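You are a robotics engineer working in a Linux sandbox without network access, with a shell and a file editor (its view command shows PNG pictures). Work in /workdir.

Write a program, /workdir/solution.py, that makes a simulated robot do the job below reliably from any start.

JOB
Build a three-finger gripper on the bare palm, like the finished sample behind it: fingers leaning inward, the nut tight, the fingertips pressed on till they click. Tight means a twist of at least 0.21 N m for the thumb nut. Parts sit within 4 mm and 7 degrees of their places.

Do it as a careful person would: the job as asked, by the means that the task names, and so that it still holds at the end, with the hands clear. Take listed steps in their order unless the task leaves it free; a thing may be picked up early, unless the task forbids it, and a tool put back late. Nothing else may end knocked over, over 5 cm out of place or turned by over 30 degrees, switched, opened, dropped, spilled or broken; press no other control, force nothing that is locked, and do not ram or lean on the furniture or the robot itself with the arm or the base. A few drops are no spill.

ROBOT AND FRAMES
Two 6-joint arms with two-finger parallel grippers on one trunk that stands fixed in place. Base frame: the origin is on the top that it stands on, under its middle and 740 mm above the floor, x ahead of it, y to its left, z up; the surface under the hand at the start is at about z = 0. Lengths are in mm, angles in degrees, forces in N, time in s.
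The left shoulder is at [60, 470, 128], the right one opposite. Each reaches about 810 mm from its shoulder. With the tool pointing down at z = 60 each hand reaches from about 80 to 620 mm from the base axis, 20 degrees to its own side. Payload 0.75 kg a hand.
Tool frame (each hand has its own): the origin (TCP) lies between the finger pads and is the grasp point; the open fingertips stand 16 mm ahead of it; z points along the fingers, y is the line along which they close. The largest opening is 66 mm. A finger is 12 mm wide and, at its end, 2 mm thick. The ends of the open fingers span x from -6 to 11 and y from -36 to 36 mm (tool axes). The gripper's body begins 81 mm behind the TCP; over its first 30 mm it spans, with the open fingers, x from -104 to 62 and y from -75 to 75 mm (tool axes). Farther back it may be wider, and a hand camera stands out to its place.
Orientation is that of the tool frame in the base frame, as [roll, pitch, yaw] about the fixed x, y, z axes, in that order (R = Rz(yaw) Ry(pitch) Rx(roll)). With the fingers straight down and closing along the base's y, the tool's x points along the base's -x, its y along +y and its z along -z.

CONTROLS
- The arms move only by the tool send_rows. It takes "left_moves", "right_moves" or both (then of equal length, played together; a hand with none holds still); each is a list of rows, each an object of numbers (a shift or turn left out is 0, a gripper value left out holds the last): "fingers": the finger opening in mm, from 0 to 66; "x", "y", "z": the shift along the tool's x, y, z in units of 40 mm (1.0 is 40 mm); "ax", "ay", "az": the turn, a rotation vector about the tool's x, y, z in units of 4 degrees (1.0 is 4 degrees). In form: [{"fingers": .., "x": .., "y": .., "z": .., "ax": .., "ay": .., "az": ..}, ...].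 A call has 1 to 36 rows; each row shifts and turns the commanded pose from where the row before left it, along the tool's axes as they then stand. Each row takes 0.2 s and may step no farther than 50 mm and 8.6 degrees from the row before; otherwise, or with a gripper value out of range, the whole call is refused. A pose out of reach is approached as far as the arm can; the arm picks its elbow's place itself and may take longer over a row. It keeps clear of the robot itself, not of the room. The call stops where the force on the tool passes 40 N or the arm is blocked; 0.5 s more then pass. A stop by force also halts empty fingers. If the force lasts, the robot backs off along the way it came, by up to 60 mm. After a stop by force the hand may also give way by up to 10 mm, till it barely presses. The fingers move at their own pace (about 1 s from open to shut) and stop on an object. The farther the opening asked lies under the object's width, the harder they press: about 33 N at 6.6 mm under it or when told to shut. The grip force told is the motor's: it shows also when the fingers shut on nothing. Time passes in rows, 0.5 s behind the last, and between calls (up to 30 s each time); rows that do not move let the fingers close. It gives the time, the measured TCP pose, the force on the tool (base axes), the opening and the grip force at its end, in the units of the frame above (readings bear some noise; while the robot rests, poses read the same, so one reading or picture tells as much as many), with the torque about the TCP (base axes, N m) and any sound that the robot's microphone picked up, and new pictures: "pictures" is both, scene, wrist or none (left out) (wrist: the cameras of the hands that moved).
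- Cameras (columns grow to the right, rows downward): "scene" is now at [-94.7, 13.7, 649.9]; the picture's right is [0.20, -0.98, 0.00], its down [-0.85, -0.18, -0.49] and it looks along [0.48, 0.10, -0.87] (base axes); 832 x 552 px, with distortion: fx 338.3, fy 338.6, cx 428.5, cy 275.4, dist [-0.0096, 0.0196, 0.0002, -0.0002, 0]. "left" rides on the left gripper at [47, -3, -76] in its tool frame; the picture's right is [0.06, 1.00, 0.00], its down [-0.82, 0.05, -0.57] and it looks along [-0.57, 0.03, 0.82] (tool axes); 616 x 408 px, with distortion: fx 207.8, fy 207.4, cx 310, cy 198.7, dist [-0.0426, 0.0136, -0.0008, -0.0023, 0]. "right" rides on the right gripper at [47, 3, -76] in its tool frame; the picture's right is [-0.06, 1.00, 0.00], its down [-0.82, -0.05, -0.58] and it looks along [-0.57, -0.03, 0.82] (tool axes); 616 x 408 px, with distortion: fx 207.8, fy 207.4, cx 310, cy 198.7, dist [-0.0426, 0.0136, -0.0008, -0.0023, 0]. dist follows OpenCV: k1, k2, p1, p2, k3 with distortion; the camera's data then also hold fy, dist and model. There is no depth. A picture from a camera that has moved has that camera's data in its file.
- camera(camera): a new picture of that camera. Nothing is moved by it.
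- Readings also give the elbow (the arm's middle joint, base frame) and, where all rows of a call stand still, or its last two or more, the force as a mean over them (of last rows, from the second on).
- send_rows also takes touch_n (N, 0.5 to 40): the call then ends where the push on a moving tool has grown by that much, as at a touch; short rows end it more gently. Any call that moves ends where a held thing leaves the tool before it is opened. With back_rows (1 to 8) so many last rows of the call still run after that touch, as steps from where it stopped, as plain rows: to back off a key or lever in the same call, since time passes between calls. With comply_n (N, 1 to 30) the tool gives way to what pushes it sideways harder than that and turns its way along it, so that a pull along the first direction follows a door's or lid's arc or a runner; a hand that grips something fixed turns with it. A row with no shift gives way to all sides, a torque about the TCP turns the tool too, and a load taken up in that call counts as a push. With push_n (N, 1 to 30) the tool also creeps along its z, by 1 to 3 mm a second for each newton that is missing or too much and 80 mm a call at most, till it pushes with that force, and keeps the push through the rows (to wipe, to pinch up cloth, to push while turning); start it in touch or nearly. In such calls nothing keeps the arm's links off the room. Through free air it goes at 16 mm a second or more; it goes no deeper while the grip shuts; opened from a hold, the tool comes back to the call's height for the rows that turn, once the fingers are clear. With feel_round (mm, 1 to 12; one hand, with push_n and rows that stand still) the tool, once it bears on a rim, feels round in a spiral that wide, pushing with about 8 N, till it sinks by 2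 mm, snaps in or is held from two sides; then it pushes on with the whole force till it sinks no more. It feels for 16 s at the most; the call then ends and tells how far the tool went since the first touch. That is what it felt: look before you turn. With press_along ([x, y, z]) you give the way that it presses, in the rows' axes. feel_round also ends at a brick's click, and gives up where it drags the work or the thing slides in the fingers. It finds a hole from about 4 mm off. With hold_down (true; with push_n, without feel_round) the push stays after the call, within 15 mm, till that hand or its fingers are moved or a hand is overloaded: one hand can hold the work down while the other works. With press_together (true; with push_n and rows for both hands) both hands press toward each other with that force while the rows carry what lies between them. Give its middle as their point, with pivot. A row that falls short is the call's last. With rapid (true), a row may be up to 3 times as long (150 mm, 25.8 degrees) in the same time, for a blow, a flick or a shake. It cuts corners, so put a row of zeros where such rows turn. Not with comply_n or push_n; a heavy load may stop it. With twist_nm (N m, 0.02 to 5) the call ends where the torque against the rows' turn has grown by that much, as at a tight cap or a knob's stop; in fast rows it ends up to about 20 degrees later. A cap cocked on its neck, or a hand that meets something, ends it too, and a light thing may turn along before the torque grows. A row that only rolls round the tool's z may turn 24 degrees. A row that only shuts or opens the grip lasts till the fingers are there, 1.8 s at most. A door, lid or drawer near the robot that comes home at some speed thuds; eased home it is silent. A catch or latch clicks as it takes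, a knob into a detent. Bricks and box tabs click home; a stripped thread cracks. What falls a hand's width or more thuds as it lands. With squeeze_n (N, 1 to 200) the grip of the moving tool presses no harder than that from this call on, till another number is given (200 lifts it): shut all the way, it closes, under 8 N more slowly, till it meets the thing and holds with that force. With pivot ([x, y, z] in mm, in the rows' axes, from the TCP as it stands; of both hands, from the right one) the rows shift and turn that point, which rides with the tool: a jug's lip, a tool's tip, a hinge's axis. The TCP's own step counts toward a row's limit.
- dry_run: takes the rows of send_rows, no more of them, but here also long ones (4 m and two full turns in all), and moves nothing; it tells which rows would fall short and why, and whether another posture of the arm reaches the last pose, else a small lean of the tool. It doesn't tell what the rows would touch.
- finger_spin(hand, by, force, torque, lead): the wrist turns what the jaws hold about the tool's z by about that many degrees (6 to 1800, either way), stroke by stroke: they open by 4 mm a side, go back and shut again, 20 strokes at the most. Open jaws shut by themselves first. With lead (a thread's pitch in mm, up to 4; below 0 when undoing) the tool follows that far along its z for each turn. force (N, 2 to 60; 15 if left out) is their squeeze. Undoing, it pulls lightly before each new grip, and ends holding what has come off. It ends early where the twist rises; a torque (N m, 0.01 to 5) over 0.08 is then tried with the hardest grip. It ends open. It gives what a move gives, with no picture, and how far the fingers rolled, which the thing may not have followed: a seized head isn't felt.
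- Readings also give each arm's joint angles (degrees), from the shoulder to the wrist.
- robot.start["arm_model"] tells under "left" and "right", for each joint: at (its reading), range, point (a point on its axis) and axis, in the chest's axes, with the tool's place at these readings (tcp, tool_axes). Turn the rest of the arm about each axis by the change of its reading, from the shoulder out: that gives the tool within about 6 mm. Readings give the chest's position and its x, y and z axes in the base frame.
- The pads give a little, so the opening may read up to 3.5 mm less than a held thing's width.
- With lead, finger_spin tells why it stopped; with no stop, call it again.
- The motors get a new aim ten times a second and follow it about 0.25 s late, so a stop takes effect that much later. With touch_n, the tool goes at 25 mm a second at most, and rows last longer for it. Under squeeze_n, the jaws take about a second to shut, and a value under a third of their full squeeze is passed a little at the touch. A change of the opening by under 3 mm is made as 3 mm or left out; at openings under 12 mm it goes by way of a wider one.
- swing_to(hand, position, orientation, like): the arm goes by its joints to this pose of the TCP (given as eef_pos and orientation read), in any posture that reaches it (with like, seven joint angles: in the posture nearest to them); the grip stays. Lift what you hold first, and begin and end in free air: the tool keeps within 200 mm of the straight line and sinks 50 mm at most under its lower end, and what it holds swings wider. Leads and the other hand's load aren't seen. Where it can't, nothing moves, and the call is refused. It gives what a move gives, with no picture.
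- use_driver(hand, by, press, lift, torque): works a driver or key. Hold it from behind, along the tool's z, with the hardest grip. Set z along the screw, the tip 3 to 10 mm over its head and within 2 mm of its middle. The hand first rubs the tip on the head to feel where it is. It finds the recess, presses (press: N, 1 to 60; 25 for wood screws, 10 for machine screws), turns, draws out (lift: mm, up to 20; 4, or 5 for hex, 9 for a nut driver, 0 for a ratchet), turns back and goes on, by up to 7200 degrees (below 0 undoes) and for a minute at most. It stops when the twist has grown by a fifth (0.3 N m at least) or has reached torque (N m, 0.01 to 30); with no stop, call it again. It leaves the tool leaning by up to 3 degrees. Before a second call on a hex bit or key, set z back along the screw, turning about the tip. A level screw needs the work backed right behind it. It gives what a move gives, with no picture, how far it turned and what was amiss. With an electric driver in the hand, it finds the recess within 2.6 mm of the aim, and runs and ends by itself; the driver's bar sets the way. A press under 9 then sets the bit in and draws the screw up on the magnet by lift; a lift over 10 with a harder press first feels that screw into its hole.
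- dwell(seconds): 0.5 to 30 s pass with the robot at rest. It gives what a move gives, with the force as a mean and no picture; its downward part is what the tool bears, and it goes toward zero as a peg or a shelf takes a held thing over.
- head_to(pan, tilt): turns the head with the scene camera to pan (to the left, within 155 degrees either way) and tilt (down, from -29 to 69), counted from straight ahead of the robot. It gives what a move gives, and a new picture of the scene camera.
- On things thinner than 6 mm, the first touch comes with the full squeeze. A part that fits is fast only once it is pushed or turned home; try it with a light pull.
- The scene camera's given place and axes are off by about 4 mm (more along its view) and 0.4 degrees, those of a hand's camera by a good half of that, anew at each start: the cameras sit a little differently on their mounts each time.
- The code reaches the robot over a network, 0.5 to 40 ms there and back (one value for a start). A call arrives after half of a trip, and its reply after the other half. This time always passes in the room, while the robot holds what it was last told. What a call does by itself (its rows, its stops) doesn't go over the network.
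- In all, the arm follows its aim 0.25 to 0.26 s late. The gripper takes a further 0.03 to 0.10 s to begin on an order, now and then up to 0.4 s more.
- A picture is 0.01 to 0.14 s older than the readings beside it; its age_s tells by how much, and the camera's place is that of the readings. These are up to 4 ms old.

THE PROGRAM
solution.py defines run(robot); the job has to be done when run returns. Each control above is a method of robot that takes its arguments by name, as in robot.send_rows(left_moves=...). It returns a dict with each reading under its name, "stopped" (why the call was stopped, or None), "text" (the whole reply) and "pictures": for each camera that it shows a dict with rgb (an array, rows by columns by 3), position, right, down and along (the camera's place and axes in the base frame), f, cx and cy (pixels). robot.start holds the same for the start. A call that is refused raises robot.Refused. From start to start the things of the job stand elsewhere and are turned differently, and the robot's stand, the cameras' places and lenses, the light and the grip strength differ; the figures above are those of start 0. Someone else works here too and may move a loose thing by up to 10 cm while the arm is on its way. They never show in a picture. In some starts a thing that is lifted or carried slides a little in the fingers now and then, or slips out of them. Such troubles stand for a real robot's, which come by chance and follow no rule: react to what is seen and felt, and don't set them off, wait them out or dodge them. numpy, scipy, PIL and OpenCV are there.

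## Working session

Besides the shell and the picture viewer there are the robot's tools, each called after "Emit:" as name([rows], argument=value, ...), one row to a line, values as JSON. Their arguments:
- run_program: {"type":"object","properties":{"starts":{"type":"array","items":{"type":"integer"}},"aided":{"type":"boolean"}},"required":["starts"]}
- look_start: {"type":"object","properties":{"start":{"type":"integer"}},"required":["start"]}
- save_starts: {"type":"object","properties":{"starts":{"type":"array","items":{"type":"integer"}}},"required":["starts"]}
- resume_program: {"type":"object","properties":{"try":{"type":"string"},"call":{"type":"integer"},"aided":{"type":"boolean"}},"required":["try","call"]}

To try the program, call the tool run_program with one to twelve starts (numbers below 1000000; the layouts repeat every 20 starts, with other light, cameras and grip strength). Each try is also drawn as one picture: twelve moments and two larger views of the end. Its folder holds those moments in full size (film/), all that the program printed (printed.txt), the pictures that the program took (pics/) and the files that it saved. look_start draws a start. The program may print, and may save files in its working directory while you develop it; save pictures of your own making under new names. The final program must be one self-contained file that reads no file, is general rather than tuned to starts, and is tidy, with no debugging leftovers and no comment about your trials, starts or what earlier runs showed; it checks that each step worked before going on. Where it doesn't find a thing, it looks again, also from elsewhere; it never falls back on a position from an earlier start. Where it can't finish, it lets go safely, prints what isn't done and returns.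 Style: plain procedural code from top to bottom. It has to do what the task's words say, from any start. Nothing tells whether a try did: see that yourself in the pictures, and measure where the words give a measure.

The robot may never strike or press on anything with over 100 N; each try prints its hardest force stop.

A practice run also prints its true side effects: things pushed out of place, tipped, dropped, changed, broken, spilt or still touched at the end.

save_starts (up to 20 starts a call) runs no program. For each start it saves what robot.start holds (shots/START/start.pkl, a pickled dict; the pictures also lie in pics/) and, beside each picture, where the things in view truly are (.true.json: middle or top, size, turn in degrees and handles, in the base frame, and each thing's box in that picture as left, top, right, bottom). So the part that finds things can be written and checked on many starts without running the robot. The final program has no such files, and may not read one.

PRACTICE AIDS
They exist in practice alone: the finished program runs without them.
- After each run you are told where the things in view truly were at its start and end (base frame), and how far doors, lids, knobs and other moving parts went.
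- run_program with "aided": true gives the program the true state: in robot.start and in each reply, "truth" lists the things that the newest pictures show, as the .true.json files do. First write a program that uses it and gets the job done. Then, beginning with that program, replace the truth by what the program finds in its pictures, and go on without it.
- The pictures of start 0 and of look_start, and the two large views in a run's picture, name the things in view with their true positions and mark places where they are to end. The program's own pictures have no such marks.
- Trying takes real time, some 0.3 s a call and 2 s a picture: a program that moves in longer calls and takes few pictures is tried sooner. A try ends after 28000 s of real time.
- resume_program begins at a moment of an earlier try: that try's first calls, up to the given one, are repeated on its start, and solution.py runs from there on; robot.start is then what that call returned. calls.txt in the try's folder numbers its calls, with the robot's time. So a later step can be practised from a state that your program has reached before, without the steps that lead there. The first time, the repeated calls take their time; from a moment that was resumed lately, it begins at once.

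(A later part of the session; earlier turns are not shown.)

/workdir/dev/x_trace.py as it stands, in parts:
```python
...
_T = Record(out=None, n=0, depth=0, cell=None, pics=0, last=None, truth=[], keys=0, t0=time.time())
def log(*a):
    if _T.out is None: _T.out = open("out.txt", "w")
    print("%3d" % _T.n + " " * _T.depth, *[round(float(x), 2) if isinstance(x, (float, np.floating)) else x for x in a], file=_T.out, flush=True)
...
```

```bash
cd /workdir; cat src/i_handle.py; cat dev/x_common.py dev/x_all.py dev/mk.sh dev/core.sh
```

```text
# ---------------------------------------------------------------- taking and putting down

PADS = np.array([3.3, 0.0, 8.0])


def find_near(cell, arm, thing, doubt, reach, yaws=(0,)):
    """Corrects the thing's pose from a picture of the hand's camera."""
    view = wrist_view(arm)
    fit = track(cell, view, thing, doubt, reach, yaws)
    if fit.share < 0.45 or fit.cover < 0.5 * FILL[thing.kind]:
        cell.things = without(cell.things, [thing])
        cell.things += search(view, thing.kind, cell.things, 1)
        raise Trouble(f"the {thing.kind} is not where it was seen")
    shift_all(cell, thing, fit.change)


def pick(cell, carry):
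    arm, thing, grasp = carry.arm, carry.thing, carry.grasp
    thing.pose = carry.start
    set_jaws(arm, grasp.width + 20)
    travel(cell, arm, thing.pose @ grasp.pose @ shift(z=-STAND_OFF))
    if thing.on is not None and thing.on.kind == "holder":
        find_near(cell, arm, thing.on, (12, 12, 3, 1, 1, 4), 22)
        find_near(cell, arm, thing, (2, 2, 1, 2, 2, 3), 3)
    else:
        upright = abs(thing.pose[2, 2]) > 0.95
        find_near(cell, arm, thing, (12, 12, 0.2, 0.7, 0.7, 8), 25, (0,) if upright and not thing.shape.period else (-20, -10, 0, 10, 20))
    if best_hold(arm, grasp, [thing.pose], 35, obstacles(cell, arm, [thing])).pose is None:
        raise Trouble(f"the {thing.kind} lies otherwise than it seemed from afar")
    move_straight(arm, thing.pose @ grasp.pose @ shift(z=-26))
    find_near(cell, arm, thing, (2, 2, 0.3, 0.7, 0.7, 2), 5)
    move_straight(arm, thing.pose @ grasp.pose @ shift(z=-11))
    nudge(arm, thing.pose @ grasp.pose @ shift(z=-5), PADS)
    nudge(arm, thing.pose @ grasp.pose, PADS)
    settle(arm, thing.pose @ grasp.pose, PADS, along=2.5, tries=2)
    tool = tool_pose(arm)
    set_jaws(arm, 0)
    if not grasp.width - 6 < arm.opening < grasp.width + 3:
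        opening = arm.opening
        set_jaws(arm, grasp.width + 20)
        move_straight(arm, tool @ shift(z=-STAND_OFF))
        raise Trouble(f"the jaws shut to {opening:.0f} mm on the {thing.kind}")
    arm.held, arm.grasp, arm.grip, thing.on = thing, grasp, squared(inv(tool) @ thing.pose, grasp), None
    move_straight(arm, shift(z=35) @ tool, 6)
    see_grip(arm, wrist_view(arm))


def squared(grip, grasp):
    """The pose of a part in the hand once the jaws have centred it and turned it square to them."""
    slip = to_step(grip @ grasp.pose)
    return from_step(slip * [1, 0, 1, 0, 1, 0]) @ inv(grasp.pose)


def see_grip(arm, view):
    """Corrects where the held part is in the hand, and hides it from further use of the picture."""
    thing, tool = arm.held, tool_pose(arm)
    pads = tool @ shift(*PADS)
    for doubt, reach, pitches in (((1, 0.5, 1, 0.7, 2, 0.7), 3, (0,)), ((4, 0.5, 4, 0.7, 5, 0.7), 24, range(-24, 25, 6))):
        guesses = [[(thing.shape, pads @ turn("y", pitch) @ inv(pads) @ tool @ arm.grip)] for pitch in pitches]
        fit = best_fit(view, guesses, [], doubt, reach, tool)
        if fit.share > 0.6:
            break
    if fit.share < 0.4:
        raise Trouble(f"the {thing.kind} does not show in the hand")
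    arm.grip, thing.pose = inv(tool) @ fit.pose, fit.pose
    view.hand.append((thing.shape, thing.pose))


def let_go(arm):
    """Opens the jaws a little and draws them straight back."""
    thing = arm.held
    thing.pose = tool_pose(arm) @ arm.grip
    set_jaws(arm, arm.grasp.width + 14)
    arm.held = None
    move_straight(arm, tool_pose(arm) @ shift(z=-35), 8)
    return thing


def put_down(cell, arm, pose):
    travel(cell, arm, shift(z=25) @ pose @ inv(arm.grip))
    see_grip(arm, wrist_view(arm))
    middle = place(arm.grip, arm.held.shape.middle)
    settle(arm, shift(z=6) @ pose @ inv(arm.grip), middle, across=3, along=2, tries=3)
    settle(arm, shift(z=-1) @ pose @ inv(arm.grip), middle, across=3, along=1.8, tries=2)
    thing = let_go(arm)
    thing.pose = shift(*(thing.pose - pose)[:2, 3]) @ pose


# ---------------------------------------------------------------- mounting

def open_seats(cell, kind):
    """The free seats for that kind of part: each on a host, with the height over it at which the part enters."""
    if kind == "knuckle":
        seats = [(cell.palm, turn("z", yaw) @ shift(48.5, 0, PALM_TOP - 12), 12) for yaw in (0, 120, 240)]
    elif kind == "plate":
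        seats = [(cell.palm, shift(z=PALM_TOP), STUD_TOP - PALM_TOP)]
    elif kind == "nut":
        seats = [(cell.palm, shift(z=PALM_TOP + 22), STUD_TOP - PALM_TOP - 22)]
    elif kind == "finger":
        seats = [(knuckle, shift(z=20), 18) for knuckle in mounted(cell, "knuckle")]
    else:
        seats = [(finger, shift(PEG_X, 0, 89), 9) for finger in mounted(cell, "finger")]
    seats = [Record(kind=kind, host=host, offset=offset, entry=entry) for host, offset, entry in seats]
    return [seat for seat in seats if all(norm((part.pose - seat_pose(seat))[:3, 3]) > 15 for part in mounted(cell, kind))]


def seat_pose(seat):
    return seat.host.pose @ seat.offset


def see_host(cell, view, host):
    """Corrects the poses of the palm and of the part on it that is to take the next."""
    fit = track(cell, view, cell.palm, (3, 3, 2, 1, 1, 2), 5)
    for reach, yaws in ((8, range(-9, 10, 3)), (40, range(-32, 33, 4))):
        if fit.share < 0.65:
            fit = max(fit, track(cell, view, cell.palm, (reach, reach, 2, 1, 1, 3), reach, yaws), key=lambda fit: fit.share)
    if fit.share < 0.45:
        raise Trouble("the palm is not where it was seen")
    shift_all(cell, cell.palm, fit.change)
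    fit = fit_edges(view, bodies_of([host]), all_but(cell, [host]), shift(*middle_of(host)), (0.7, 0.7, 0.5, 0.4, 0.4, 1))
    if fit.share > 0.5:
        shift_all(cell, host, fit.change)


def over_seat(carry, height):
    """The tool's pose that holds the part in line with its seat, that high over it."""
    return shift(*carry.aside, height) @ seat_pose(carry.seat) @ carry.spin @ inv(carry.arm.grip)


def offset_from_seat(carry):
    return (tool_pose(carry.arm) @ carry.arm.grip - seat_pose(carry.seat))[:3, 3]


def see_both(cell, carry):
    view = wrist_view(carry.arm)
    see_grip(carry.arm, view)
    see_host(cell, view, carry.seat.host)


def lower(carry, height):
    nudge(carry.arm, over_seat(carry, height), carry.arm.grip[:3, 3])
    return offset_from_seat(carry)[2]


def line_up(cell, carry, aside):
    """Brings the held part down to just over its seat in steady steps, which the joints follow best."""
    arm, entry = carry.arm, carry.seat.entry
    carry.aside = aside
    if offset_from_seat(carry)[2] < entry + 20:
        move_straight(arm, shift(z=entry + 26 - offset_from_seat(carry)[2]) @ tool_pose(arm), 8)
    see_both(cell, carry)
    move_straight(arm, over_seat(carry, entry + 26))
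    move_straight(arm, over_seat(carry, entry + 17))
    for _ in range(3):
        if offset_from_seat(carry)[2] > entry + 10:
            lower(carry, max(entry + 7, offset_from_seat(carry)[2] - 6))
    see_both(cell, carry)
    lower(carry, entry + 3)
    if norm(offset_from_seat(carry)[:2] - aside) > 0.8:
        lower(carry, min(offset_from_seat(carry)[2], entry + 3) - 1)


def enter(cell, carry, depth):
    """Lowers the held part that far into or onto its seat.

    On the rim it is shifted under a light push; if that fails, it is lifted and lined up anew, at last a little aside.
    """
    arm, entry = carry.arm, carry.seat.entry
    for aside in ((0, 0), (0, 0), (0, 0), (1, 0), (-0.5, 0.9), (-0.5, -0.9), (-1, 0), (0.5, -0.9), (0.5, 0.9)):
        line_up(cell, carry, np.array(aside))
        free, touches = min(arm.force[2], 3), 0
        for _ in range(8):
            push = arm.force[2] - free
            touches += push > 4
            if push > 14 or touches > 3:
                break
            if lower(carry, offset_from_seat(carry)[2] - np.clip(4.5 - 0.7 * push, -1, 4.5)) < entry - depth:
                return
    raise Trouble(f"the {carry.seat.kind} does not go in")


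def sink(carry):
    """Lowers a part that has entered till it bears on its seat."""
    for _ in range(10):
        height = lower(carry, offset_from_seat(carry)[2] - 6)
        if height < 0 or carry.arm.force[2] > (8 if height < 2 else 14):
            break


def press_on(cell, carry):
    """Pushes the held tip onto its peg till it clicks."""
    arm = carry.arm
    line_up(cell, carry, np.zeros(2))
    arm.clicked = False
    for _ in range(14):
        lower(carry, offset_from_seat(carry)[2] - 4)
        if arm.clicked or arm.force[2] > 28:
            break


def centre_on_nut(cell, arm, nut, seat):
    """Looks at the nut on its stud and sets the open jaws round it. Returns its height over the seat."""
    set_jaws(arm, 44)
    move_straight(arm, shift(z=seat_pose(seat)[2, 3] + 50 - tool_pose(arm)[2, 3]) @ tool_pose(arm), 8)
    view = wrist_view(arm)
    see_host(cell, view, cell.palm)
    guesses = [[(nut.shape, seat_pose(seat) @ shift(z=height))] for height in range(0, 16, 3)]
    fit = best_fit(view, guesses, all_but(cell, [nut]), (0.3, 0.3, 2, 0.5, 0.5, 1), 2)
    if fit.share < 0.4 or fit.cover < 0.5:
        raise Trouble("the nut is not on the stud")
    nut.pose = fit.pose
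    height = (nut.pose - seat_pose(seat))[2, 3]
    goal = shift(*seat_pose(seat)[:3, 3]) @ shift(z=height + 18) @ turn("z", heading(seat_pose(seat)[:3, 3] - arm.shoulder)) @ DOWN
    move_straight(arm, shift(z=24) @ goal)
    move_straight(arm, shift(z=13) @ goal)
    nudge(arm, shift(z=6) @ goal, np.zeros(3))
    nudge(arm, goal, np.zeros(3))
    return height


def spin_down(cell, arm, nut, seat):
    """Runs the nut down its thread till it bears on the plate."""
    for _ in range(8):
        height = centre_on_nut(cell, arm, nut, seat)
        reply = take_readings(arm, arm.robot.finger_spin(hand=arm.side, by=900, force=15, torque=0.3, lead=1.5))
        forget_aim(arm)
        if reply["stopped"] and height < 6:
            return
    raise Trouble("the nut does not run down")


def check_seated(cell, arm, thing, seat):
    """Makes sure from a picture that the part sits in its seat; only then does it count as mounted."""
    view = wrist_view(arm)
    see_host(cell, view, seat.host)
    fit = track(cell, view, thing, (2, 2, 3, 2, 2, 3), 6)
    thing.pose = fit.pose
    off = to_step(inv(seat_pose(seat)) @ thing.pose)
    lean = norm(off[3:]) if thing.shape.period else angle_between(thing.pose[:3, 2], seat_pose(seat)[:3, 2])
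    if fit.share < 0.45 or norm(off[:3]) > 2.5 or lean > 4:
        raise Trouble(f"the {thing.kind} is {norm(off[:3]):.1f} mm and {lean:.0f} degrees off its seat")
    thing.pose, thing.on = seat_pose(seat) @ from_step(off * [0.5, 0.5, 0, 0, 0, 0.5 * bool(thing.shape.period)]), seat.host


def mount(cell, carry):
    arm, seat = carry.arm, carry.seat
    carry.spin, carry.aside = inv(seat_pose(seat)) @ carry.end, np.zeros(2)
    travel(cell, arm, over_seat(carry, seat.entry + 26))
    if seat.kind == "tip":
        press_on(cell, carry)
    elif seat.kind == "nut":
        enter(cell, carry, 4)
    else:
        enter(cell, carry, 5)
        sink(carry)
    thing = let_go(arm)
    if seat.kind == "nut":
        spin_down(cell, arm, thing, seat)
        tighten(cell, arm, thing, seat)
    check_seated(cell, arm, thing, seat)


def make_cell(robot):
    cell = Record(robot=robot, arms={side: make_arm(robot, side) for side in ("left", "right")}, scene_error=np.eye(4))
    cell.things = [make_thing("mast", np.eye(4))] + [make_thing("base", shift(*arm.shoulder[:2])) for arm in cell.arms.values()]
    return cell


def tighten(cell, arm, nut, seat):
    centre_on_nut(cell, arm, nut, seat)
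    def truth():
        r = take_readings(arm, arm.robot.send_rows(**{arm.side + "_moves": [{}, {}, {}]}, pictures="wrist"))
        return r
    send(arm, [arm.aim @ turn("z", 3)]); r = truth(); log("free", r[arm.side + "_moment"][2])
    set_jaws(arm, 0, squeeze_n=200)
    for k in range(10):
        send(arm, [arm.aim @ turn("z", 2)]); r = truth()
        log("turn", r[arm.side + "_moment"][2], "q", arm.q[5], "nut", true_of(nut) and true_of(nut)["yaw"], "palm", true_of(cell.palm) and true_of(cell.palm)["yaw"])
        if abs(r[arm.side + "_moment"][2]) > 0.6: break
    set_jaws(arm, 44)
    move_straight(arm, shift(z=35) @ tool_pose(arm), 8)
    nut.pose = seat_pose(seat)


def run(robot):
    cell = make_cell(robot)
    survey(cell)
    calibrate(cell)
    troubles = 0
    for kind in ("knuckle", "plate", "nut", "finger", "tip"):
        while open_seats(cell, kind) and troubles < 5:
            try:
                carry = plan(cell, loose(cell, kind), open_seats(cell, kind))
                for arm in cell.arms.values():
                    if arm is not carry.arm: park(cell, arm)
                pick(cell, carry)
                if carry.seat: mount(cell, carry)
                else: put_down(cell, carry.arm, carry.end)
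            except Trouble as e:
                print(e); troubles += 1
                if any(a.held for a in cell.arms.values()): return
                survey(cell)
    for arm in cell.arms.values(): park(cell, arm)
#!/bin/bash
# usage: [STATE=runs/x/stateN.pkl] mk.sh files...  (core sources + experiment -> solution.py)
cd /workdir; cat src/[a-y]_*.py "$@" > solution.py
if [ -n "$STATE" ]; then echo "import base64; _STATE = pickle.loads(base64.b64decode('$(base64 -w0 $STATE)'))" >> solution.py; fi
python3 -m py_compile solution.py && wc -l solution.py
#!/bin/bash
cat /workdir/src/[a-y]_*.py > /workdir/dev/core.py
```

```bash
cd /workdir; cat dev/x_trace.py dev/sum.py dev/lib.py dev/t_plan.py dev/t_scene.py dev/mont.py
```

```text
# ================= development tracer (not part of the final program)
import pickle, time, os, sys
np.set_printoptions(suppress=True, precision=2, linewidth=220)
_T = Record(out=None, n=0, depth=0, cell=None, pics=0, last=None, truth=[], keys=0, t0=time.time())
def log(*a):
    if _T.out is None: _T.out = open("out.txt", "w")
    print("%3d" % _T.n + " " * _T.depth, *[round(float(x), 2) if isinstance(x, (float, np.floating)) else x for x in a], file=_T.out, flush=True)
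class Spy:
    def __init__(self, robot): self._r = robot; self.start = robot.start; self.Refused = robot.Refused
    def __getattr__(self, name):
        f = getattr(self._r, name)
        def call(**k):
            _T.n += 1
            r = f(**k); _T.last = r
            if r.get("pictures") and r.get("truth"): _T.truth = r["truth"]["things"] if isinstance(r["truth"], dict) else r["truth"]
            if "heard" in r["text"] and not _T.keys: _T.keys = 1; log("keys", [(a, b) for a, b in r.items() if "heard" in a or "sound" in a])
            notes = [l for l in r["text"].split("\n") if l and not any(l.startswith(p) for p in ("left_", "right_", "clock", "chest", "head pan", "truth")) and "picture" not in l.lower()[:12]]
            notes = [l for l in notes if any(w in l.lower() for w in ("click", "thud", "crack", "sound", "heard", "stop", "slip", "left the", "felt", "roll", "twist", "short"))]
            if notes: log("   >>", name, {a: b for a, b in k.items() if "moves" not in a}, " | ".join(notes)[:500])
            return r
        return call
_KIND = {'gripper palm': 'palm', 'clamp plate': 'plate', 'knuckle': 'knuckle', 'gripper finger': 'finger', 'thumb nut': 'nut', 'rubber fingertip': 'tip', 'finger holder': 'holder'}
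_MID = {'palm': (0, 0, 48), 'plate': (0, 0, 11), 'knuckle': (-8, 0, 19), 'finger': (-3.5, 0, 49), 'nut': (0, 0, 7.5), 'tip': (0, 0, 13.5), 'holder': (0, 0, 12)}
def true_of(thing):
    m = place(thing.pose, _MID[thing.kind])
    c = [t for t in _T.truth if _KIND.get(t["name"]) == thing.kind]
    return min(c, key=lambda t: norm(np.array(t["centre"]) - m)) if c else None
def err_of(thing):
    t = true_of(thing)
    return place(thing.pose, _MID[thing.kind]) - t["centre"] if t else np.full(3, np.nan)
def _snap(view, groups, others, name):
    U = [project(view, visible_edges(view, b, others)[:, :3]) for b in groups]
    A = np.vstack(U + [project(view, place(b[0][1], b[0][0].corners)) for b in groups])
    x0, y0 = np.clip(A.min(0) - 20, 0, view.size - 40).astype(int); x1, y1 = np.clip(A.max(0) + 20, 40, view.size).astype(int)
    x1, y1 = max(x1, x0 + 40), max(y1, y0 + 40)
    s = 480 / max(x1 - x0, y1 - y0)
    im = cv2.resize((255 * (view.rgb[y0:y1, x0:x1, ::-1] / 255.) ** 0.75).astype(np.uint8), None, fx=s, fy=s, interpolation=cv2.INTER_CUBIC)
    for u, col in zip(U, itertools.cycle([(0, 0, 255), (0, 255, 255)])):
        for p in u: cv2.circle(im, tuple(np.round(((p - [x0, y0] + 0.5) * s - 0.5) * 8).astype(int)), 7, col, -1, cv2.LINE_AA, 3)
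    cv2.putText(im, "%d %s" % (_T.n, name), (4, 16), 0, 0.5, (255, 255, 255), 1)
    _T.pics += 1
    cv2.imwrite("f%03d_%03d_%s.jpg" % (_T.n, _T.pics, name), im)
def _wrap(name, after=None, before=None, quiet=False):
    f = globals()[name]
    def g(*a, **k):
        pre = before(*a, **k) if before else None
        if not quiet: _T.depth += 1
        try:
            r = f(*a, **k)
        except Trouble as e:
            if not getattr(e, "seen", 0): log("TROUBLE in", name, ":", e); e.seen = 1
            raise
        finally:
            if not quiet: _T.depth -= 1
        if after: after(r, pre, *a, **k)
        return r
    globals()[name] = g
def _state(cell):
    arms = {s: {k: v for k, v in vars(a).items() if k not in ("robot", "held", "grasp")} for s, a in cell.arms.items()}
    idx = lambda t: next((i for i, o in enumerate(cell.things) if o is t), None)
    for s, a in cell.arms.items():
        arms[s]["held"] = idx(a.held); arms[s]["grasp"] = a.grasp
    return dict(n=_T.n, arms=arms, things=[(t.kind, t.pose, idx(t.on)) for t in cell.things], scene_error=cell.scene_error,
                extra={k: v for k, v in vars(cell).items() if k not in ("robot", "arms", "things", "palm", "scene_error")})
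def checkpoint(cell): pickle.dump(_state(cell), open("state%03d.pkl" % _T.n, "wb"))
def restore(robot, st):
    cell = Record(robot=robot, scene_error=st["scene_error"], **st["extra"]); _T.n = st["n"]
    cell.things = [make_thing(k, p) for k, p, _ in st["things"]]
    for t, (_, _, on) in zip(cell.things, st["things"]): t.on = None if on is None else cell.things[on]
    cell.arms = {s: Record(robot=robot, **a) for s, a in st["arms"].items()}
    for a in cell.arms.values(): a.held = None if a.held is None else cell.things[a.held]
    cell.palm = of_kind(cell, "palm")[0]
    return cell
def _tr(r, pre, cell, view, thing, doubt, reach, yaws=(0,)):
    if view.size[0] > 700 and r.share > 0.5: return
    log("track", thing.kind, "share %.2f amt %.0f cover %.2f" % (r.share, r.amount, r.cover), np.r_[(r.pose - thing.pose)[:3, 3], to_step(r.change)[3:]])
    g = with_load(cell, thing); _snap(view, [moved(bodies_of(g), r.change)], all_but(cell, g), thing.kind)
_wrap("track", _tr, quiet=True)
def _sg(r, pre, arm, view):
    v = Record(**{**vars(view), "hand": view.hand[:2]}); b = [(arm.held.shape, arm.held.pose)]
    f = fit_edges(v, b, [], arm.held.pose, [1e-3] * 6, reaches=(1.5,))
    log("grip", "share %.2f amt %.0f" % (f.share, f.amount), "change", to_step(arm.grip @ inv(pre))[[0, 2, 4]], "vs plan", to_step(arm.grip @ arm.grasp.pose), "open", arm.opening); _snap(v, [b], [], "grip")
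_wrap("see_grip", _sg, lambda arm, view: arm.grip, quiet=True)
def _sb(r, pre, cell, carry):
    if _T.truth:
        R = tool_pose(carry.arm)[:3, :3].T
        log("relerr", carry.seat.kind, R @ (err_of(carry.arm.held) - err_of(carry.seat.host)), "host", R @ err_of(carry.seat.host))
_wrap("see_both", _sb, quiet=True)
_wrap("centre_on_nut", lambda r, pre, cell, arm, nut, seat: log("nut height", r, "tool", (tool_pose(arm) - seat_pose(seat))[:3, 3], "palm", cell.palm.pose[:2, 3], heading(cell.palm.pose[:2, 0]), true_of(nut)), quiet=True)
def _nd(r, pre, arm, goal, point): sys._getframe(2).f_code.co_name == "lower" or log("nudge", pre, "->", miss_of(arm, goal, point), "F", arm.force)
_wrap("nudge", _nd, lambda arm, goal, point: miss_of(arm, goal, point)[:3], quiet=True)
_wrap("solve_biases", lambda r, pre, cell, *a: log("misfit", r, np.r_[cell.arms["left"].bias, cell.arms["right"].bias]), quiet=True)
def _pl(r, pre, cell, things, seats):
    log("plan", r.thing.kind, r.arm.side, "pitch", r.grasp.pitch, "w", r.grasp.width, "cost", r.cost, "from", r.start[:3, 3], "to", r.end[:3, 3], "seat" if r.seat else "RELAY", "%.1fs" % (time.process_time() - pre), "real %.0fs" % (time.time() - _T.t0))
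_wrap("plan", _pl, lambda cell, *a: (checkpoint(cell), time.process_time())[1])
def _sv(r, pre, cell): log("survey", "; ".join("%s%s %.0f %.0f %.0f/%.0f" % (t.kind, "*" if t.on else "", *t.pose[:2, 3], heading(t.pose[:2, 0]), angle_between(t.pose[:3, 2], UP)) for t in cell.things[3:]))
_wrap("survey", _sv)
def _cs(r, pre, cell, arm, thing, seat): log("SEATED", thing.kind, true_of(thing) and (true_of(thing)["centre"], true_of(thing)["tilt"]))
_wrap("check_seated", _cs)
_wrap("lower", lambda r, pre, carry, h: log("lower", round(h, 1), "at", offset_from_seat(carry), "rot", miss_of(carry.arm, over_seat(carry, 0), np.zeros(3))[3:], "F", carry.arm.force), quiet=True)
for _n in ("pick", "mount", "put_down", "calibrate", "line_up", "let_go", "tighten", "press_home", "recover"):
    if _n in globals(): _wrap(_n, before=(lambda n: lambda *a, **k: log(n))(_n))
_wrap("travel", quiet=True)
_SENDS = []
def _sd(r, pre, arm, aims, **o):
    _SENDS.append(dict(n=_T.n, side=arm.side, q0=pre[0], a0=pre[1], aims=[joints(arm, a) for a in aims], q1=arm.q, F=arm.force, M=np.array(r[arm.side + "_moment"]),
                       ja=r[arm.side + "_joint angles"], clock=r["clock"], held=arm.held and arm.held.kind, o=o))
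_wrap("send", _sd, lambda arm, aims, **o: (arm.q, joints(arm, arm.aim)), quiet=True)
_run = run
def run(robot):
    try: _run(Spy(robot))
    finally: pickle.dump(_SENDS, open("sends.pkl", "wb")); log("END real %.0fs" % (time.time() - _T.t0), "clock", _T.last and _T.last.get("clock"))
#!/usr/bin/env python3
"""compact summary of out.txt files: sum.py runs/015* [-v kind]"""
import sys,re
args=sys.argv[1:]
for d in args:
    print('==',d); line=''
    def flush():
        global line
        if line: print(line)
        line=''
    for l in open(d+'/out.txt'):
        w=l.split()
        if len(w)<2: continue
        k=w[1]
        if k=='plan':
            flush(); line='%s %s %s p%s %s'%(w[0],w[2],w[3][0],w[5],'RELAY ' if 'RELAY' in l else '')
        elif k=='line_up': line+=' |'
        elif k=='lower':
            a=[float(x) for x in re.findall(r'-?\d+\.?\d*',l.split('at')[1])]
            line+=' %.0f'%a[2]+('/%.1f'%(a[0]**2+a[1]**2)**.5 if (a[0]**2+a[1]**2)>0.8**2 else '')+('(%.0fN)'%a[8] if a[8]>6 else '')
        elif k=='SEATED': line+=' OK'
        elif k=='>>': line+=' <%s>'%l.split('}')[-1].strip()[:70]
        elif k=='TROUBLE': line+=' !!%s '%w[0]+' '.join(w[3:])
        elif k=='nut': line+=' h%s'%w[3]
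        elif k in('END','TIGHT'): flush(); print(l.strip())
    flush()
import json,glob,pickle,sys,time
from core import *
import mont
np.set_printoptions(suppress=True,precision=2,linewidth=200)
def picture(f):
    c=json.load(open(f[:-4]+'.json')); c['rgb']=cv2.imread(f)[...,::-1].copy(); return c
def view_of(f,hand=()):
    c=picture(f); return make_view(c,camera_pose(c),hand)
KIND={'gripper palm':'palm','clamp plate':'plate','knuckle':'knuckle','gripper finger':'finger','thumb nut':'nut','rubber fingertip':'tip','finger holder':'holder'}
def true_pose(t):
    k=KIND[t['name']];P=shift(*t['centre'])@turn('z',t['yaw'])
    m={'palm':(0,0,48),'plate':(0,0,11),'knuckle':(-8,0,19),'finger':(-3.5,0,49),'nut':(0,0,7.5),'tip':(0,0,13.5),'holder':(0,0,12)}[k]
    P=P@shift(*-np.array(m,float))
    if k=='palm':P=P@turn('z',90)
    return k,P
def draw(view,groups,others=(),scale=4,pad=12,gamma=0.75,box=None):
    U=[project(view,visible_edges(view,b,others)[:,:3]) for b in groups]
    A=np.vstack(U+[project(view,place(b[0][1],b[0][0].corners)) for b in groups])
    x0,y0=np.clip(A.min(0)-pad,0,view.size-20).astype(int);x1,y1=np.clip(A.max(0)+pad,20,view.size).astype(int)
    if box is not None:x0,y0,x1,y1=box
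    if scale>50: scale=scale/max(x1-x0,y1-y0)
    im=(255*(view.rgb[y0:y1,x0:x1,::-1]/255.)**gamma).astype(np.uint8)
    im=cv2.resize(im,None,fx=scale,fy=scale,interpolation=cv2.INTER_CUBIC)
    for u,col in zip(U,itertools.cycle([(0,0,255),(0,255,255),(255,0,255),(255,255,0)])):
        for p in u: cv2.circle(im,tuple(np.round(((p-[x0,y0]+0.5)*scale-0.5)*8).astype(int)),6 if scale<2.5 else 8,col,-1,cv2.LINE_AA,3)
    return im
from lib import *
def offline_cell(s):
    st=pickle.load(open(f'../shots/{s}/start.pkl','rb'));robot=Record(start=st)
    cell=Record(robot=robot,arms={x:make_arm(robot,x) for x in('left','right')},scene_error=np.eye(4))
    for a in cell.arms.values(): a.q=joints(a,shift(300,a.shoulder[1],280)@DOWN)
    cell.things=[make_thing('mast',np.eye(4))]+[make_thing('base',shift(60,y,0)) for y in (470,-470)]
    v=view_of(f'../shots/{s}/pics/000_scene.png')
    for t in search(v,'stand',cell.things,1): cell.things+=[t,make_thing('sample',t.pose,t)]
    for t in json.load(open(f'../shots/{s}/pics/000_scene.true.json'))['things']:
        if t['name'] in KIND:
            k,p=true_pose(t)
            if t['tilt']>45: p=search(v,'finger',cell.things+[make_thing('finger',true_pose(x)[1]) for x in json.load(open(f'../shots/{s}/pics/000_scene.true.json'))['things'] if x['name']=='gripper finger' and x['tilt']<45],1)[0].pose
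            cell.things.append(make_thing(k,p))
    cell.palm=of_kind(cell,'palm')[0]
    return cell
if __name__=='__main__':
  print({k:len(g) for k,g in GRASPS.items()})
  for s in map(int,sys.argv[1:]):
    cell=offline_cell(s);out=[];t0=time.time()
    for kind in('knuckle','plate','nut','finger','tip'):
        n=0
        while open_seats(cell,kind) and loose(cell,kind) and n<8:
            n+=1
            try:c=plan(cell,loose(cell,kind),open_seats(cell,kind))
            except Trouble as e: out.append('!!'+str(e));break
            c.thing.pose=c.end;c.thing.on=c.seat.host if c.seat else None
            out.append('%s%s%d%s:%.0f'%(kind[0],c.arm.side[0].upper(),c.grasp.pitch,'' if c.seat else '~',c.cost))
    print(s,'%.0fs'%(time.time()-t0),' '.join(out),flush=True)
from lib import *
def fixed(): return [make_thing('mast',np.eye(4))]+[make_thing('base',shift(60,y,0)) for y in (470,-470)]
def test(f,tr,verbose=False):
    v=view_of(f);things=fixed();t0=time.time();out=[]
    truth=[true_pose(t)+(t['tilt'],) for t in tr if t['name'] in KIND]
    for k,n in WANTED.items():
        new=[]
        if k=='finger':
            for h in [t for t in things if t.kind=='holder']: new+=fingers_in(v,h,things)
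        if len(new)<n: new+=search(v,k,things+new,n-len(new))
        things+=new
        if k=='stand' and new: things.append(make_thing('sample',new[0].pose))
        s=''
        for t in new:
            c=[(norm((p[:3,3]-t.pose[:3,3])[:2]),p) for kk,p,_ in truth if kk==k]
            e=''
            if c:
                d,p=min(c,key=lambda x:x[0]);per=t.shape.period
                y=(heading(t.pose[:2,0])-heading(p[:2,0])+per/2)%per-per/2 if per else 0
                bad=d>20 or abs(y)>12 or t.pose[2,2]<.99
                e='%s%.0f/%.0f/%.0f'%('!!' if bad else '',d,y,angle_between(t.pose[:3,2],UP))
            if verbose or '!!' in e: s+=' %s'%e
        if len(new)<n: s+=' MISSING %d'%(n-len(new))
        if s: out.append(k+s)
    print(f,'%.1fs'%(time.time()-t0),' | '.join(out),flush=True)
    return v,things
if __name__=='__main__':
    for s in sys.argv[1:]:
        if s.isdigit(): v,things=test(f'../shots/{s}/pics/000_scene.png',json.load(open(f'../shots/{s}/pics/000_scene.true.json'))['things'])
        else: v,things=test(s,json.load(open(f'../shots/{int(s.split("start")[1].split("/")[0])%20}/pics/000_scene.true.json'))['things'])
    cv2.imwrite('/tmp/a.png',draw(v,[bodies_of([t]) for t in things if len(t.shape.edges)],scale=3))
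import sys,cv2,numpy as np
def mont(files,out,cols=2,scale=1,gamma=0.75,crop=None,label=True):
    ims=[]
    for f in files:
        im=cv2.imread(f) if isinstance(f,str) else f
        if crop: im=im[crop[1]:crop[3],crop[0]:crop[2]]
        im=(255*(im/255.)**gamma).astype(np.uint8)
        if scale!=1: im=cv2.resize(im,None,fx=scale,fy=scale,interpolation=cv2.INTER_CUBIC if scale>1 else cv2.INTER_AREA)
        if label and isinstance(f,str): cv2.putText(im,f.split('/')[-1][:-4],(3,12),0,0.4,(0,255,255),1)
        ims.append(im)
    h=max(i.shape[0] for i in ims);w=max(i.shape[1] for i in ims)
    ims=[cv2.copyMakeBorder(i,0,h-i.shape[0],0,w-i.shape[1],0) for i in ims]
    while len(ims)%cols: ims.append(np.zeros_like(ims[0]))
    cv2.imwrite(out,np.vstack([np.hstack(ims[i:i+cols]) for i in range(0,len(ims),cols)]))
if __name__=='__main__':
    import argparse
    p=argparse.ArgumentParser();p.add_argument('files',nargs='+');p.add_argument('-o',default='/tmp/a.png');p.add_argument('-c',type=int,default=2);p.add_argument('-s',type=float,default=1);p.add_argument('-g',type=float,default=0.75);p.add_argument('--crop',type=int,nargs=4)
    a=p.parse_args();mont(a.files,a.o,a.c,a.s,a.g,a.crop)
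```

```bash
cd /workdir; mkdir -p dev/keep; cp runs/015_start1/state182.pkl dev/keep/s1_182.pkl; head -700 runs/015_start1/out.txt > dev/keep/s1_out.txt; mkdir -p dev/keep/s1; cp runs/015_start1/f0[0-9][0-9]_*.jpg runs/015_start1/f1[0-9][0-9]_*.jpg dev/keep/s1/ ; rm -rf runs/015_start1; python3 dev/sum.py runs/015_start2 runs/015_start14 runs/015_start17 | cut -c1-420 | head -70
```

```text
== runs/015_start2
27 knuckle l p0  | 22/0.8 16/1.7 14/1.0 14 10/1.0 10 10(9N) 10 10(11N) 8 4 -2 !!58 check_seated : the knuckle is 2.6 mm and 1 degrees off its seat
60 knuckle r p15  | 23 19 16 11/1.1(8N) 10 6/0.8 -0 OK
87 knuckle r p0  | 25/2.2 18 14 12/1.5 11/1.3 11/1.0 11/1.0(8N) 7 1 -2(13N) OK
118 knuckle l p15 RELAY 
137 knuckle l p15  | 20 12 8 3 -0/0.8 OK
162 plate l p15  | 49/1.5 44/0.8 41/1.4 38 33/0.9 31 27/0.8 19 11 3 1 1(9N) OK !!194 plan : no grasp brings the nut to its place
196 nut l p0 RELAY  !!216 plan : no grasp brings the nut to its place
218 nut r p0  | 29 22 16 10 h8.15 <fingers rolled: 870.0> h4.56 <fingers rolled: 900.0> h2.11 <fingers rolled: 497.0 | stopped: the twist at the wrist rose to the to> !!267 centre_on_nut : the palm is not where it was seen
269 nut r p0  <stops so far: 1 | stopped in row 5 (right hand): the arm was blocked; > !!281 send : the right arm stopped short: stopped in row 5 (right hand): the arm was blocked; the commanded pose is now the measured one
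281 END real 607s clock 675.4
== runs/015_start14
27 knuckle r p0  | 23/0.9 18 11/1.8 10/1.3 5/1.2 -2/0.9 OK
54 knuckle l p30  | 18/1.0 16 12 12 12 15/2.0 11/1.5 10/1.2 4 -0 OK
88 knuckle l p0  | 23 19 14/1.4 13/0.9 12/1.9 10 10/1.0 10/1.6(13N) 10/1.5(8N) 10(6N) | 25/1.6 19/1.1 16/0.9 13 7 2 -1/1.0(13N) OK
131 plate l p0  | 48/0.9 43 39 32/0.9 24/1.3 20 11 6/0.9 2 1(9N) OK
161 nut l p0  | 25/1.0 19 14 7 h7.39 <fingers rolled: 152.0> h6.93 <fingers rolled: 330.0 | stopped: the grip shut on nothing> h5.86 <fingers rolled: 382.0> h5.39 <fingers rolled: 510.0> h3.6 <fingers rolled: 433.0> h1.81 <fingers rolled: 406.0> h0.64 <stopped: the force on the tool changed by as much as was asked; the co> h1.17 OK
274 finger l p-30  | 29 24 21/1.2 18/1.1 13/0.9 7/0.8 0 0/2.3(16N) !!302 check_seated : the finger is 3.4 mm and 2 degrees off its seat
304 finger r p0  | 30/1.2 25 20 17/2.5 12 6 -1 OK
330 finger r p-15  !!342 travel : the right arm has no clear way
342 END real 725s clock 891.4
== runs/015_start17
29 knuckle r p0  | 23 19/1.0 14/0.8 13/0.9 8/1.0(14N) 8/1.1(15N) | 24 18 14/1.2 12 8(9N) 8(15N) 8(15N) 8(12N) | 23/1.1 18/1.8 15 11 9(12N) 8(13N) 8(12N) 8(9N) | 25/2.2 19/2.2 14 13 9/0.8(10N) 9/1.3 5/1.8(6N) -1/1.8(6N) OK
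93 knuckle r p0  | 21/1.0 14 9 7/1.1 -0 OK
117 knuckle r p15  | 24 19 13 6 -1 OK
144 plate r p30  !!149 pick : the plate is not where it was seen
151 plate l p30  !!154 pick : the plate is not where it was seen
156 plate l p30  !!159 pick : the plate is not where it was seen
161 plate l p30  !!164 pick : the plate is not where it was seen
166 plate l p30  !!169 pick : the plate is not where it was seen
171 END real 219s clock 287.4
```

View /workdir/start0/pics/000_scene.png

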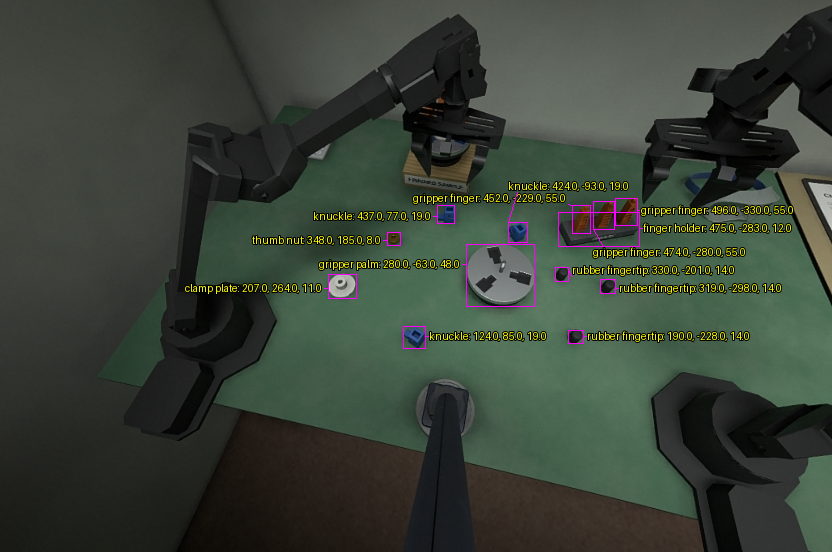

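```bash
cd /workdir; python3 - <<'E'
s=open('dev/x_trace.py').read()
s=s.replace("""            _T.n += 1
            r = f(**k)""","""            _T.n += 1
            if _T.n > 1100 or time.time() - _T.t0 > 2100: log("WATCHDOG"); raise SystemExit("watchdog")
            r = f(**k)""")
open('dev/x_trace.py','w').write(s)
E
grep -n "" runs/015_start17/out.txt | sed -n '/144 *plan/,$p' | cut -c1-220 | head -40; ls runs/015_start17/f1[4-6]*; python3 dev/mont.py runs/015_start17/f1[4-6]*plate.jpg -c 4 -s 0.7 -g 1 -o /tmp/a.png
```

```text
145:144 plan plate right pitch 30 w 23.8 cost 6.9 from [286.86 172.14  -0.03] to [ 262.25 -116.67   57.68] seat 1.1s real 171s
146:144 pick
147:147  track plate share 0.55 amt 73 cover 0.71 [-0.26  6.2   0.23  1.55 -0.3   0.28]
148:149  track plate share 0.46 amt 63 cover 0.41 [-0.04 -0.18  0.97  0.81 -0.22 -0.02]
149:149  TROUBLE in pick : the plate is not where it was seen
150:151  track plate share 0.38 amt 19 cover 0.37 [-17.07  -7.17  -0.19  -0.    -0.01  -0.02]
151:151 survey palm 263 -116 25/0; knuckle* 223 -88 145/0; knuckle* 258 -165 -96/0; knuckle* 306 -97 25/0; nut 325 39 -0/0; holder 383 -309 87/0; finger* 381 -364 -92/0; finger* 383 -309 -92/0; finger* 385 -254 -92/0; ti
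152:151 plan plate left pitch 30 w 23.8 cost 5.45 from [286.87 172.24  -0.06] to [ 262.25 -116.67   57.68] seat 1.1s real 186s
153:151 pick
154:154  track plate share 0.67 amt 90 cover 0.03 [ 0.28  6.2  -0.11 -0.2   0.52  0.02]
155:154  TROUBLE in pick : the plate is not where it was seen
156:156 survey palm 263 -116 25/0; knuckle* 223 -88 145/0; knuckle* 258 -165 -96/0; knuckle* 306 -97 25/0; nut 325 39 -0/0; holder 383 -309 87/0; finger* 381 -364 -92/0; finger* 383 -309 -92/0; finger* 385 -254 -92/0; ti
157:156 plan plate left pitch 30 w 23.8 cost 5.45 from [286.8  172.2   -0.05] to [ 262.25 -116.67   57.68] seat 0.9s real 195s
158:156 pick
159:159  track plate share 0.60 amt 81 cover 0.04 [ 0.5   6.63 -0.14 -0.2   0.32  0.  ]
160:159  TROUBLE in pick : the plate is not where it was seen
161:161 survey palm 263 -116 25/0; knuckle* 223 -88 145/0; knuckle* 258 -165 -96/0; knuckle* 306 -97 25/0; nut 325 39 -0/0; holder 383 -309 87/0; finger* 381 -364 -92/0; finger* 383 -309 -92/0; finger* 385 -254 -92/0; ti
162:161 plan plate left pitch 30 w 23.8 cost 5.45 from [286.81 172.21  -0.05] to [ 262.25 -116.67   57.68] seat 0.9s real 203s
163:161 pick
164:164  track plate share 0.64 amt 86 cover 0.06 [ 0.32  6.29 -0.15  0.14  0.74  0.03]
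165:164  TROUBLE in pick : the plate is not where it was seen
166:166 survey palm 263 -116 25/0; knuckle* 223 -88 145/0; knuckle* 258 -165 -96/0; knuckle* 306 -97 25/0; nut 325 39 -0/0; holder 383 -309 87/0; finger* 381 -364 -92/0; finger* 383 -309 -92/0; finger* 385 -254 -92/0; ti
167:166 plan plate left pitch 30 w 23.8 cost 5.45 from [286.82 172.19  -0.06] to [ 262.25 -116.67   57.68] seat 1.0s real 212s
168:166 pick
169:169  track plate share 0.63 amt 84 cover 0.05 [ 0.34  6.3  -0.14 -0.02  0.61 -0.01]
170:169  TROUBLE in pick : the plate is not where it was seen
171:171 survey palm 263 -116 25/0; knuckle* 223 -88 145/0; knuckle* 258 -165 -96/0; knuckle* 306 -97 25/0; nut 325 39 -0/0; holder 383 -309 87/0; finger* 381 -364 -92/0; finger* 383 -309 -92/0; finger* 385 -254 -92/0; ti
172:171 END real 219s clock 287.4
runs/015_start17/f144_050_palm.jpg
runs/015_start17/f144_051_knuckle.jpg
runs/015_start17/f147_052_plate.jpg
runs/015_start17/f149_053_plate.jpg
runs/015_start17/f151_054_plate.jpg
runs/015_start17/f154_055_plate.jpg
runs/015_start17/f159_056_plate.jpg
runs/015_start17/f164_057_plate.jpg
runs/015_start17/f169_058_plate.jpg
```

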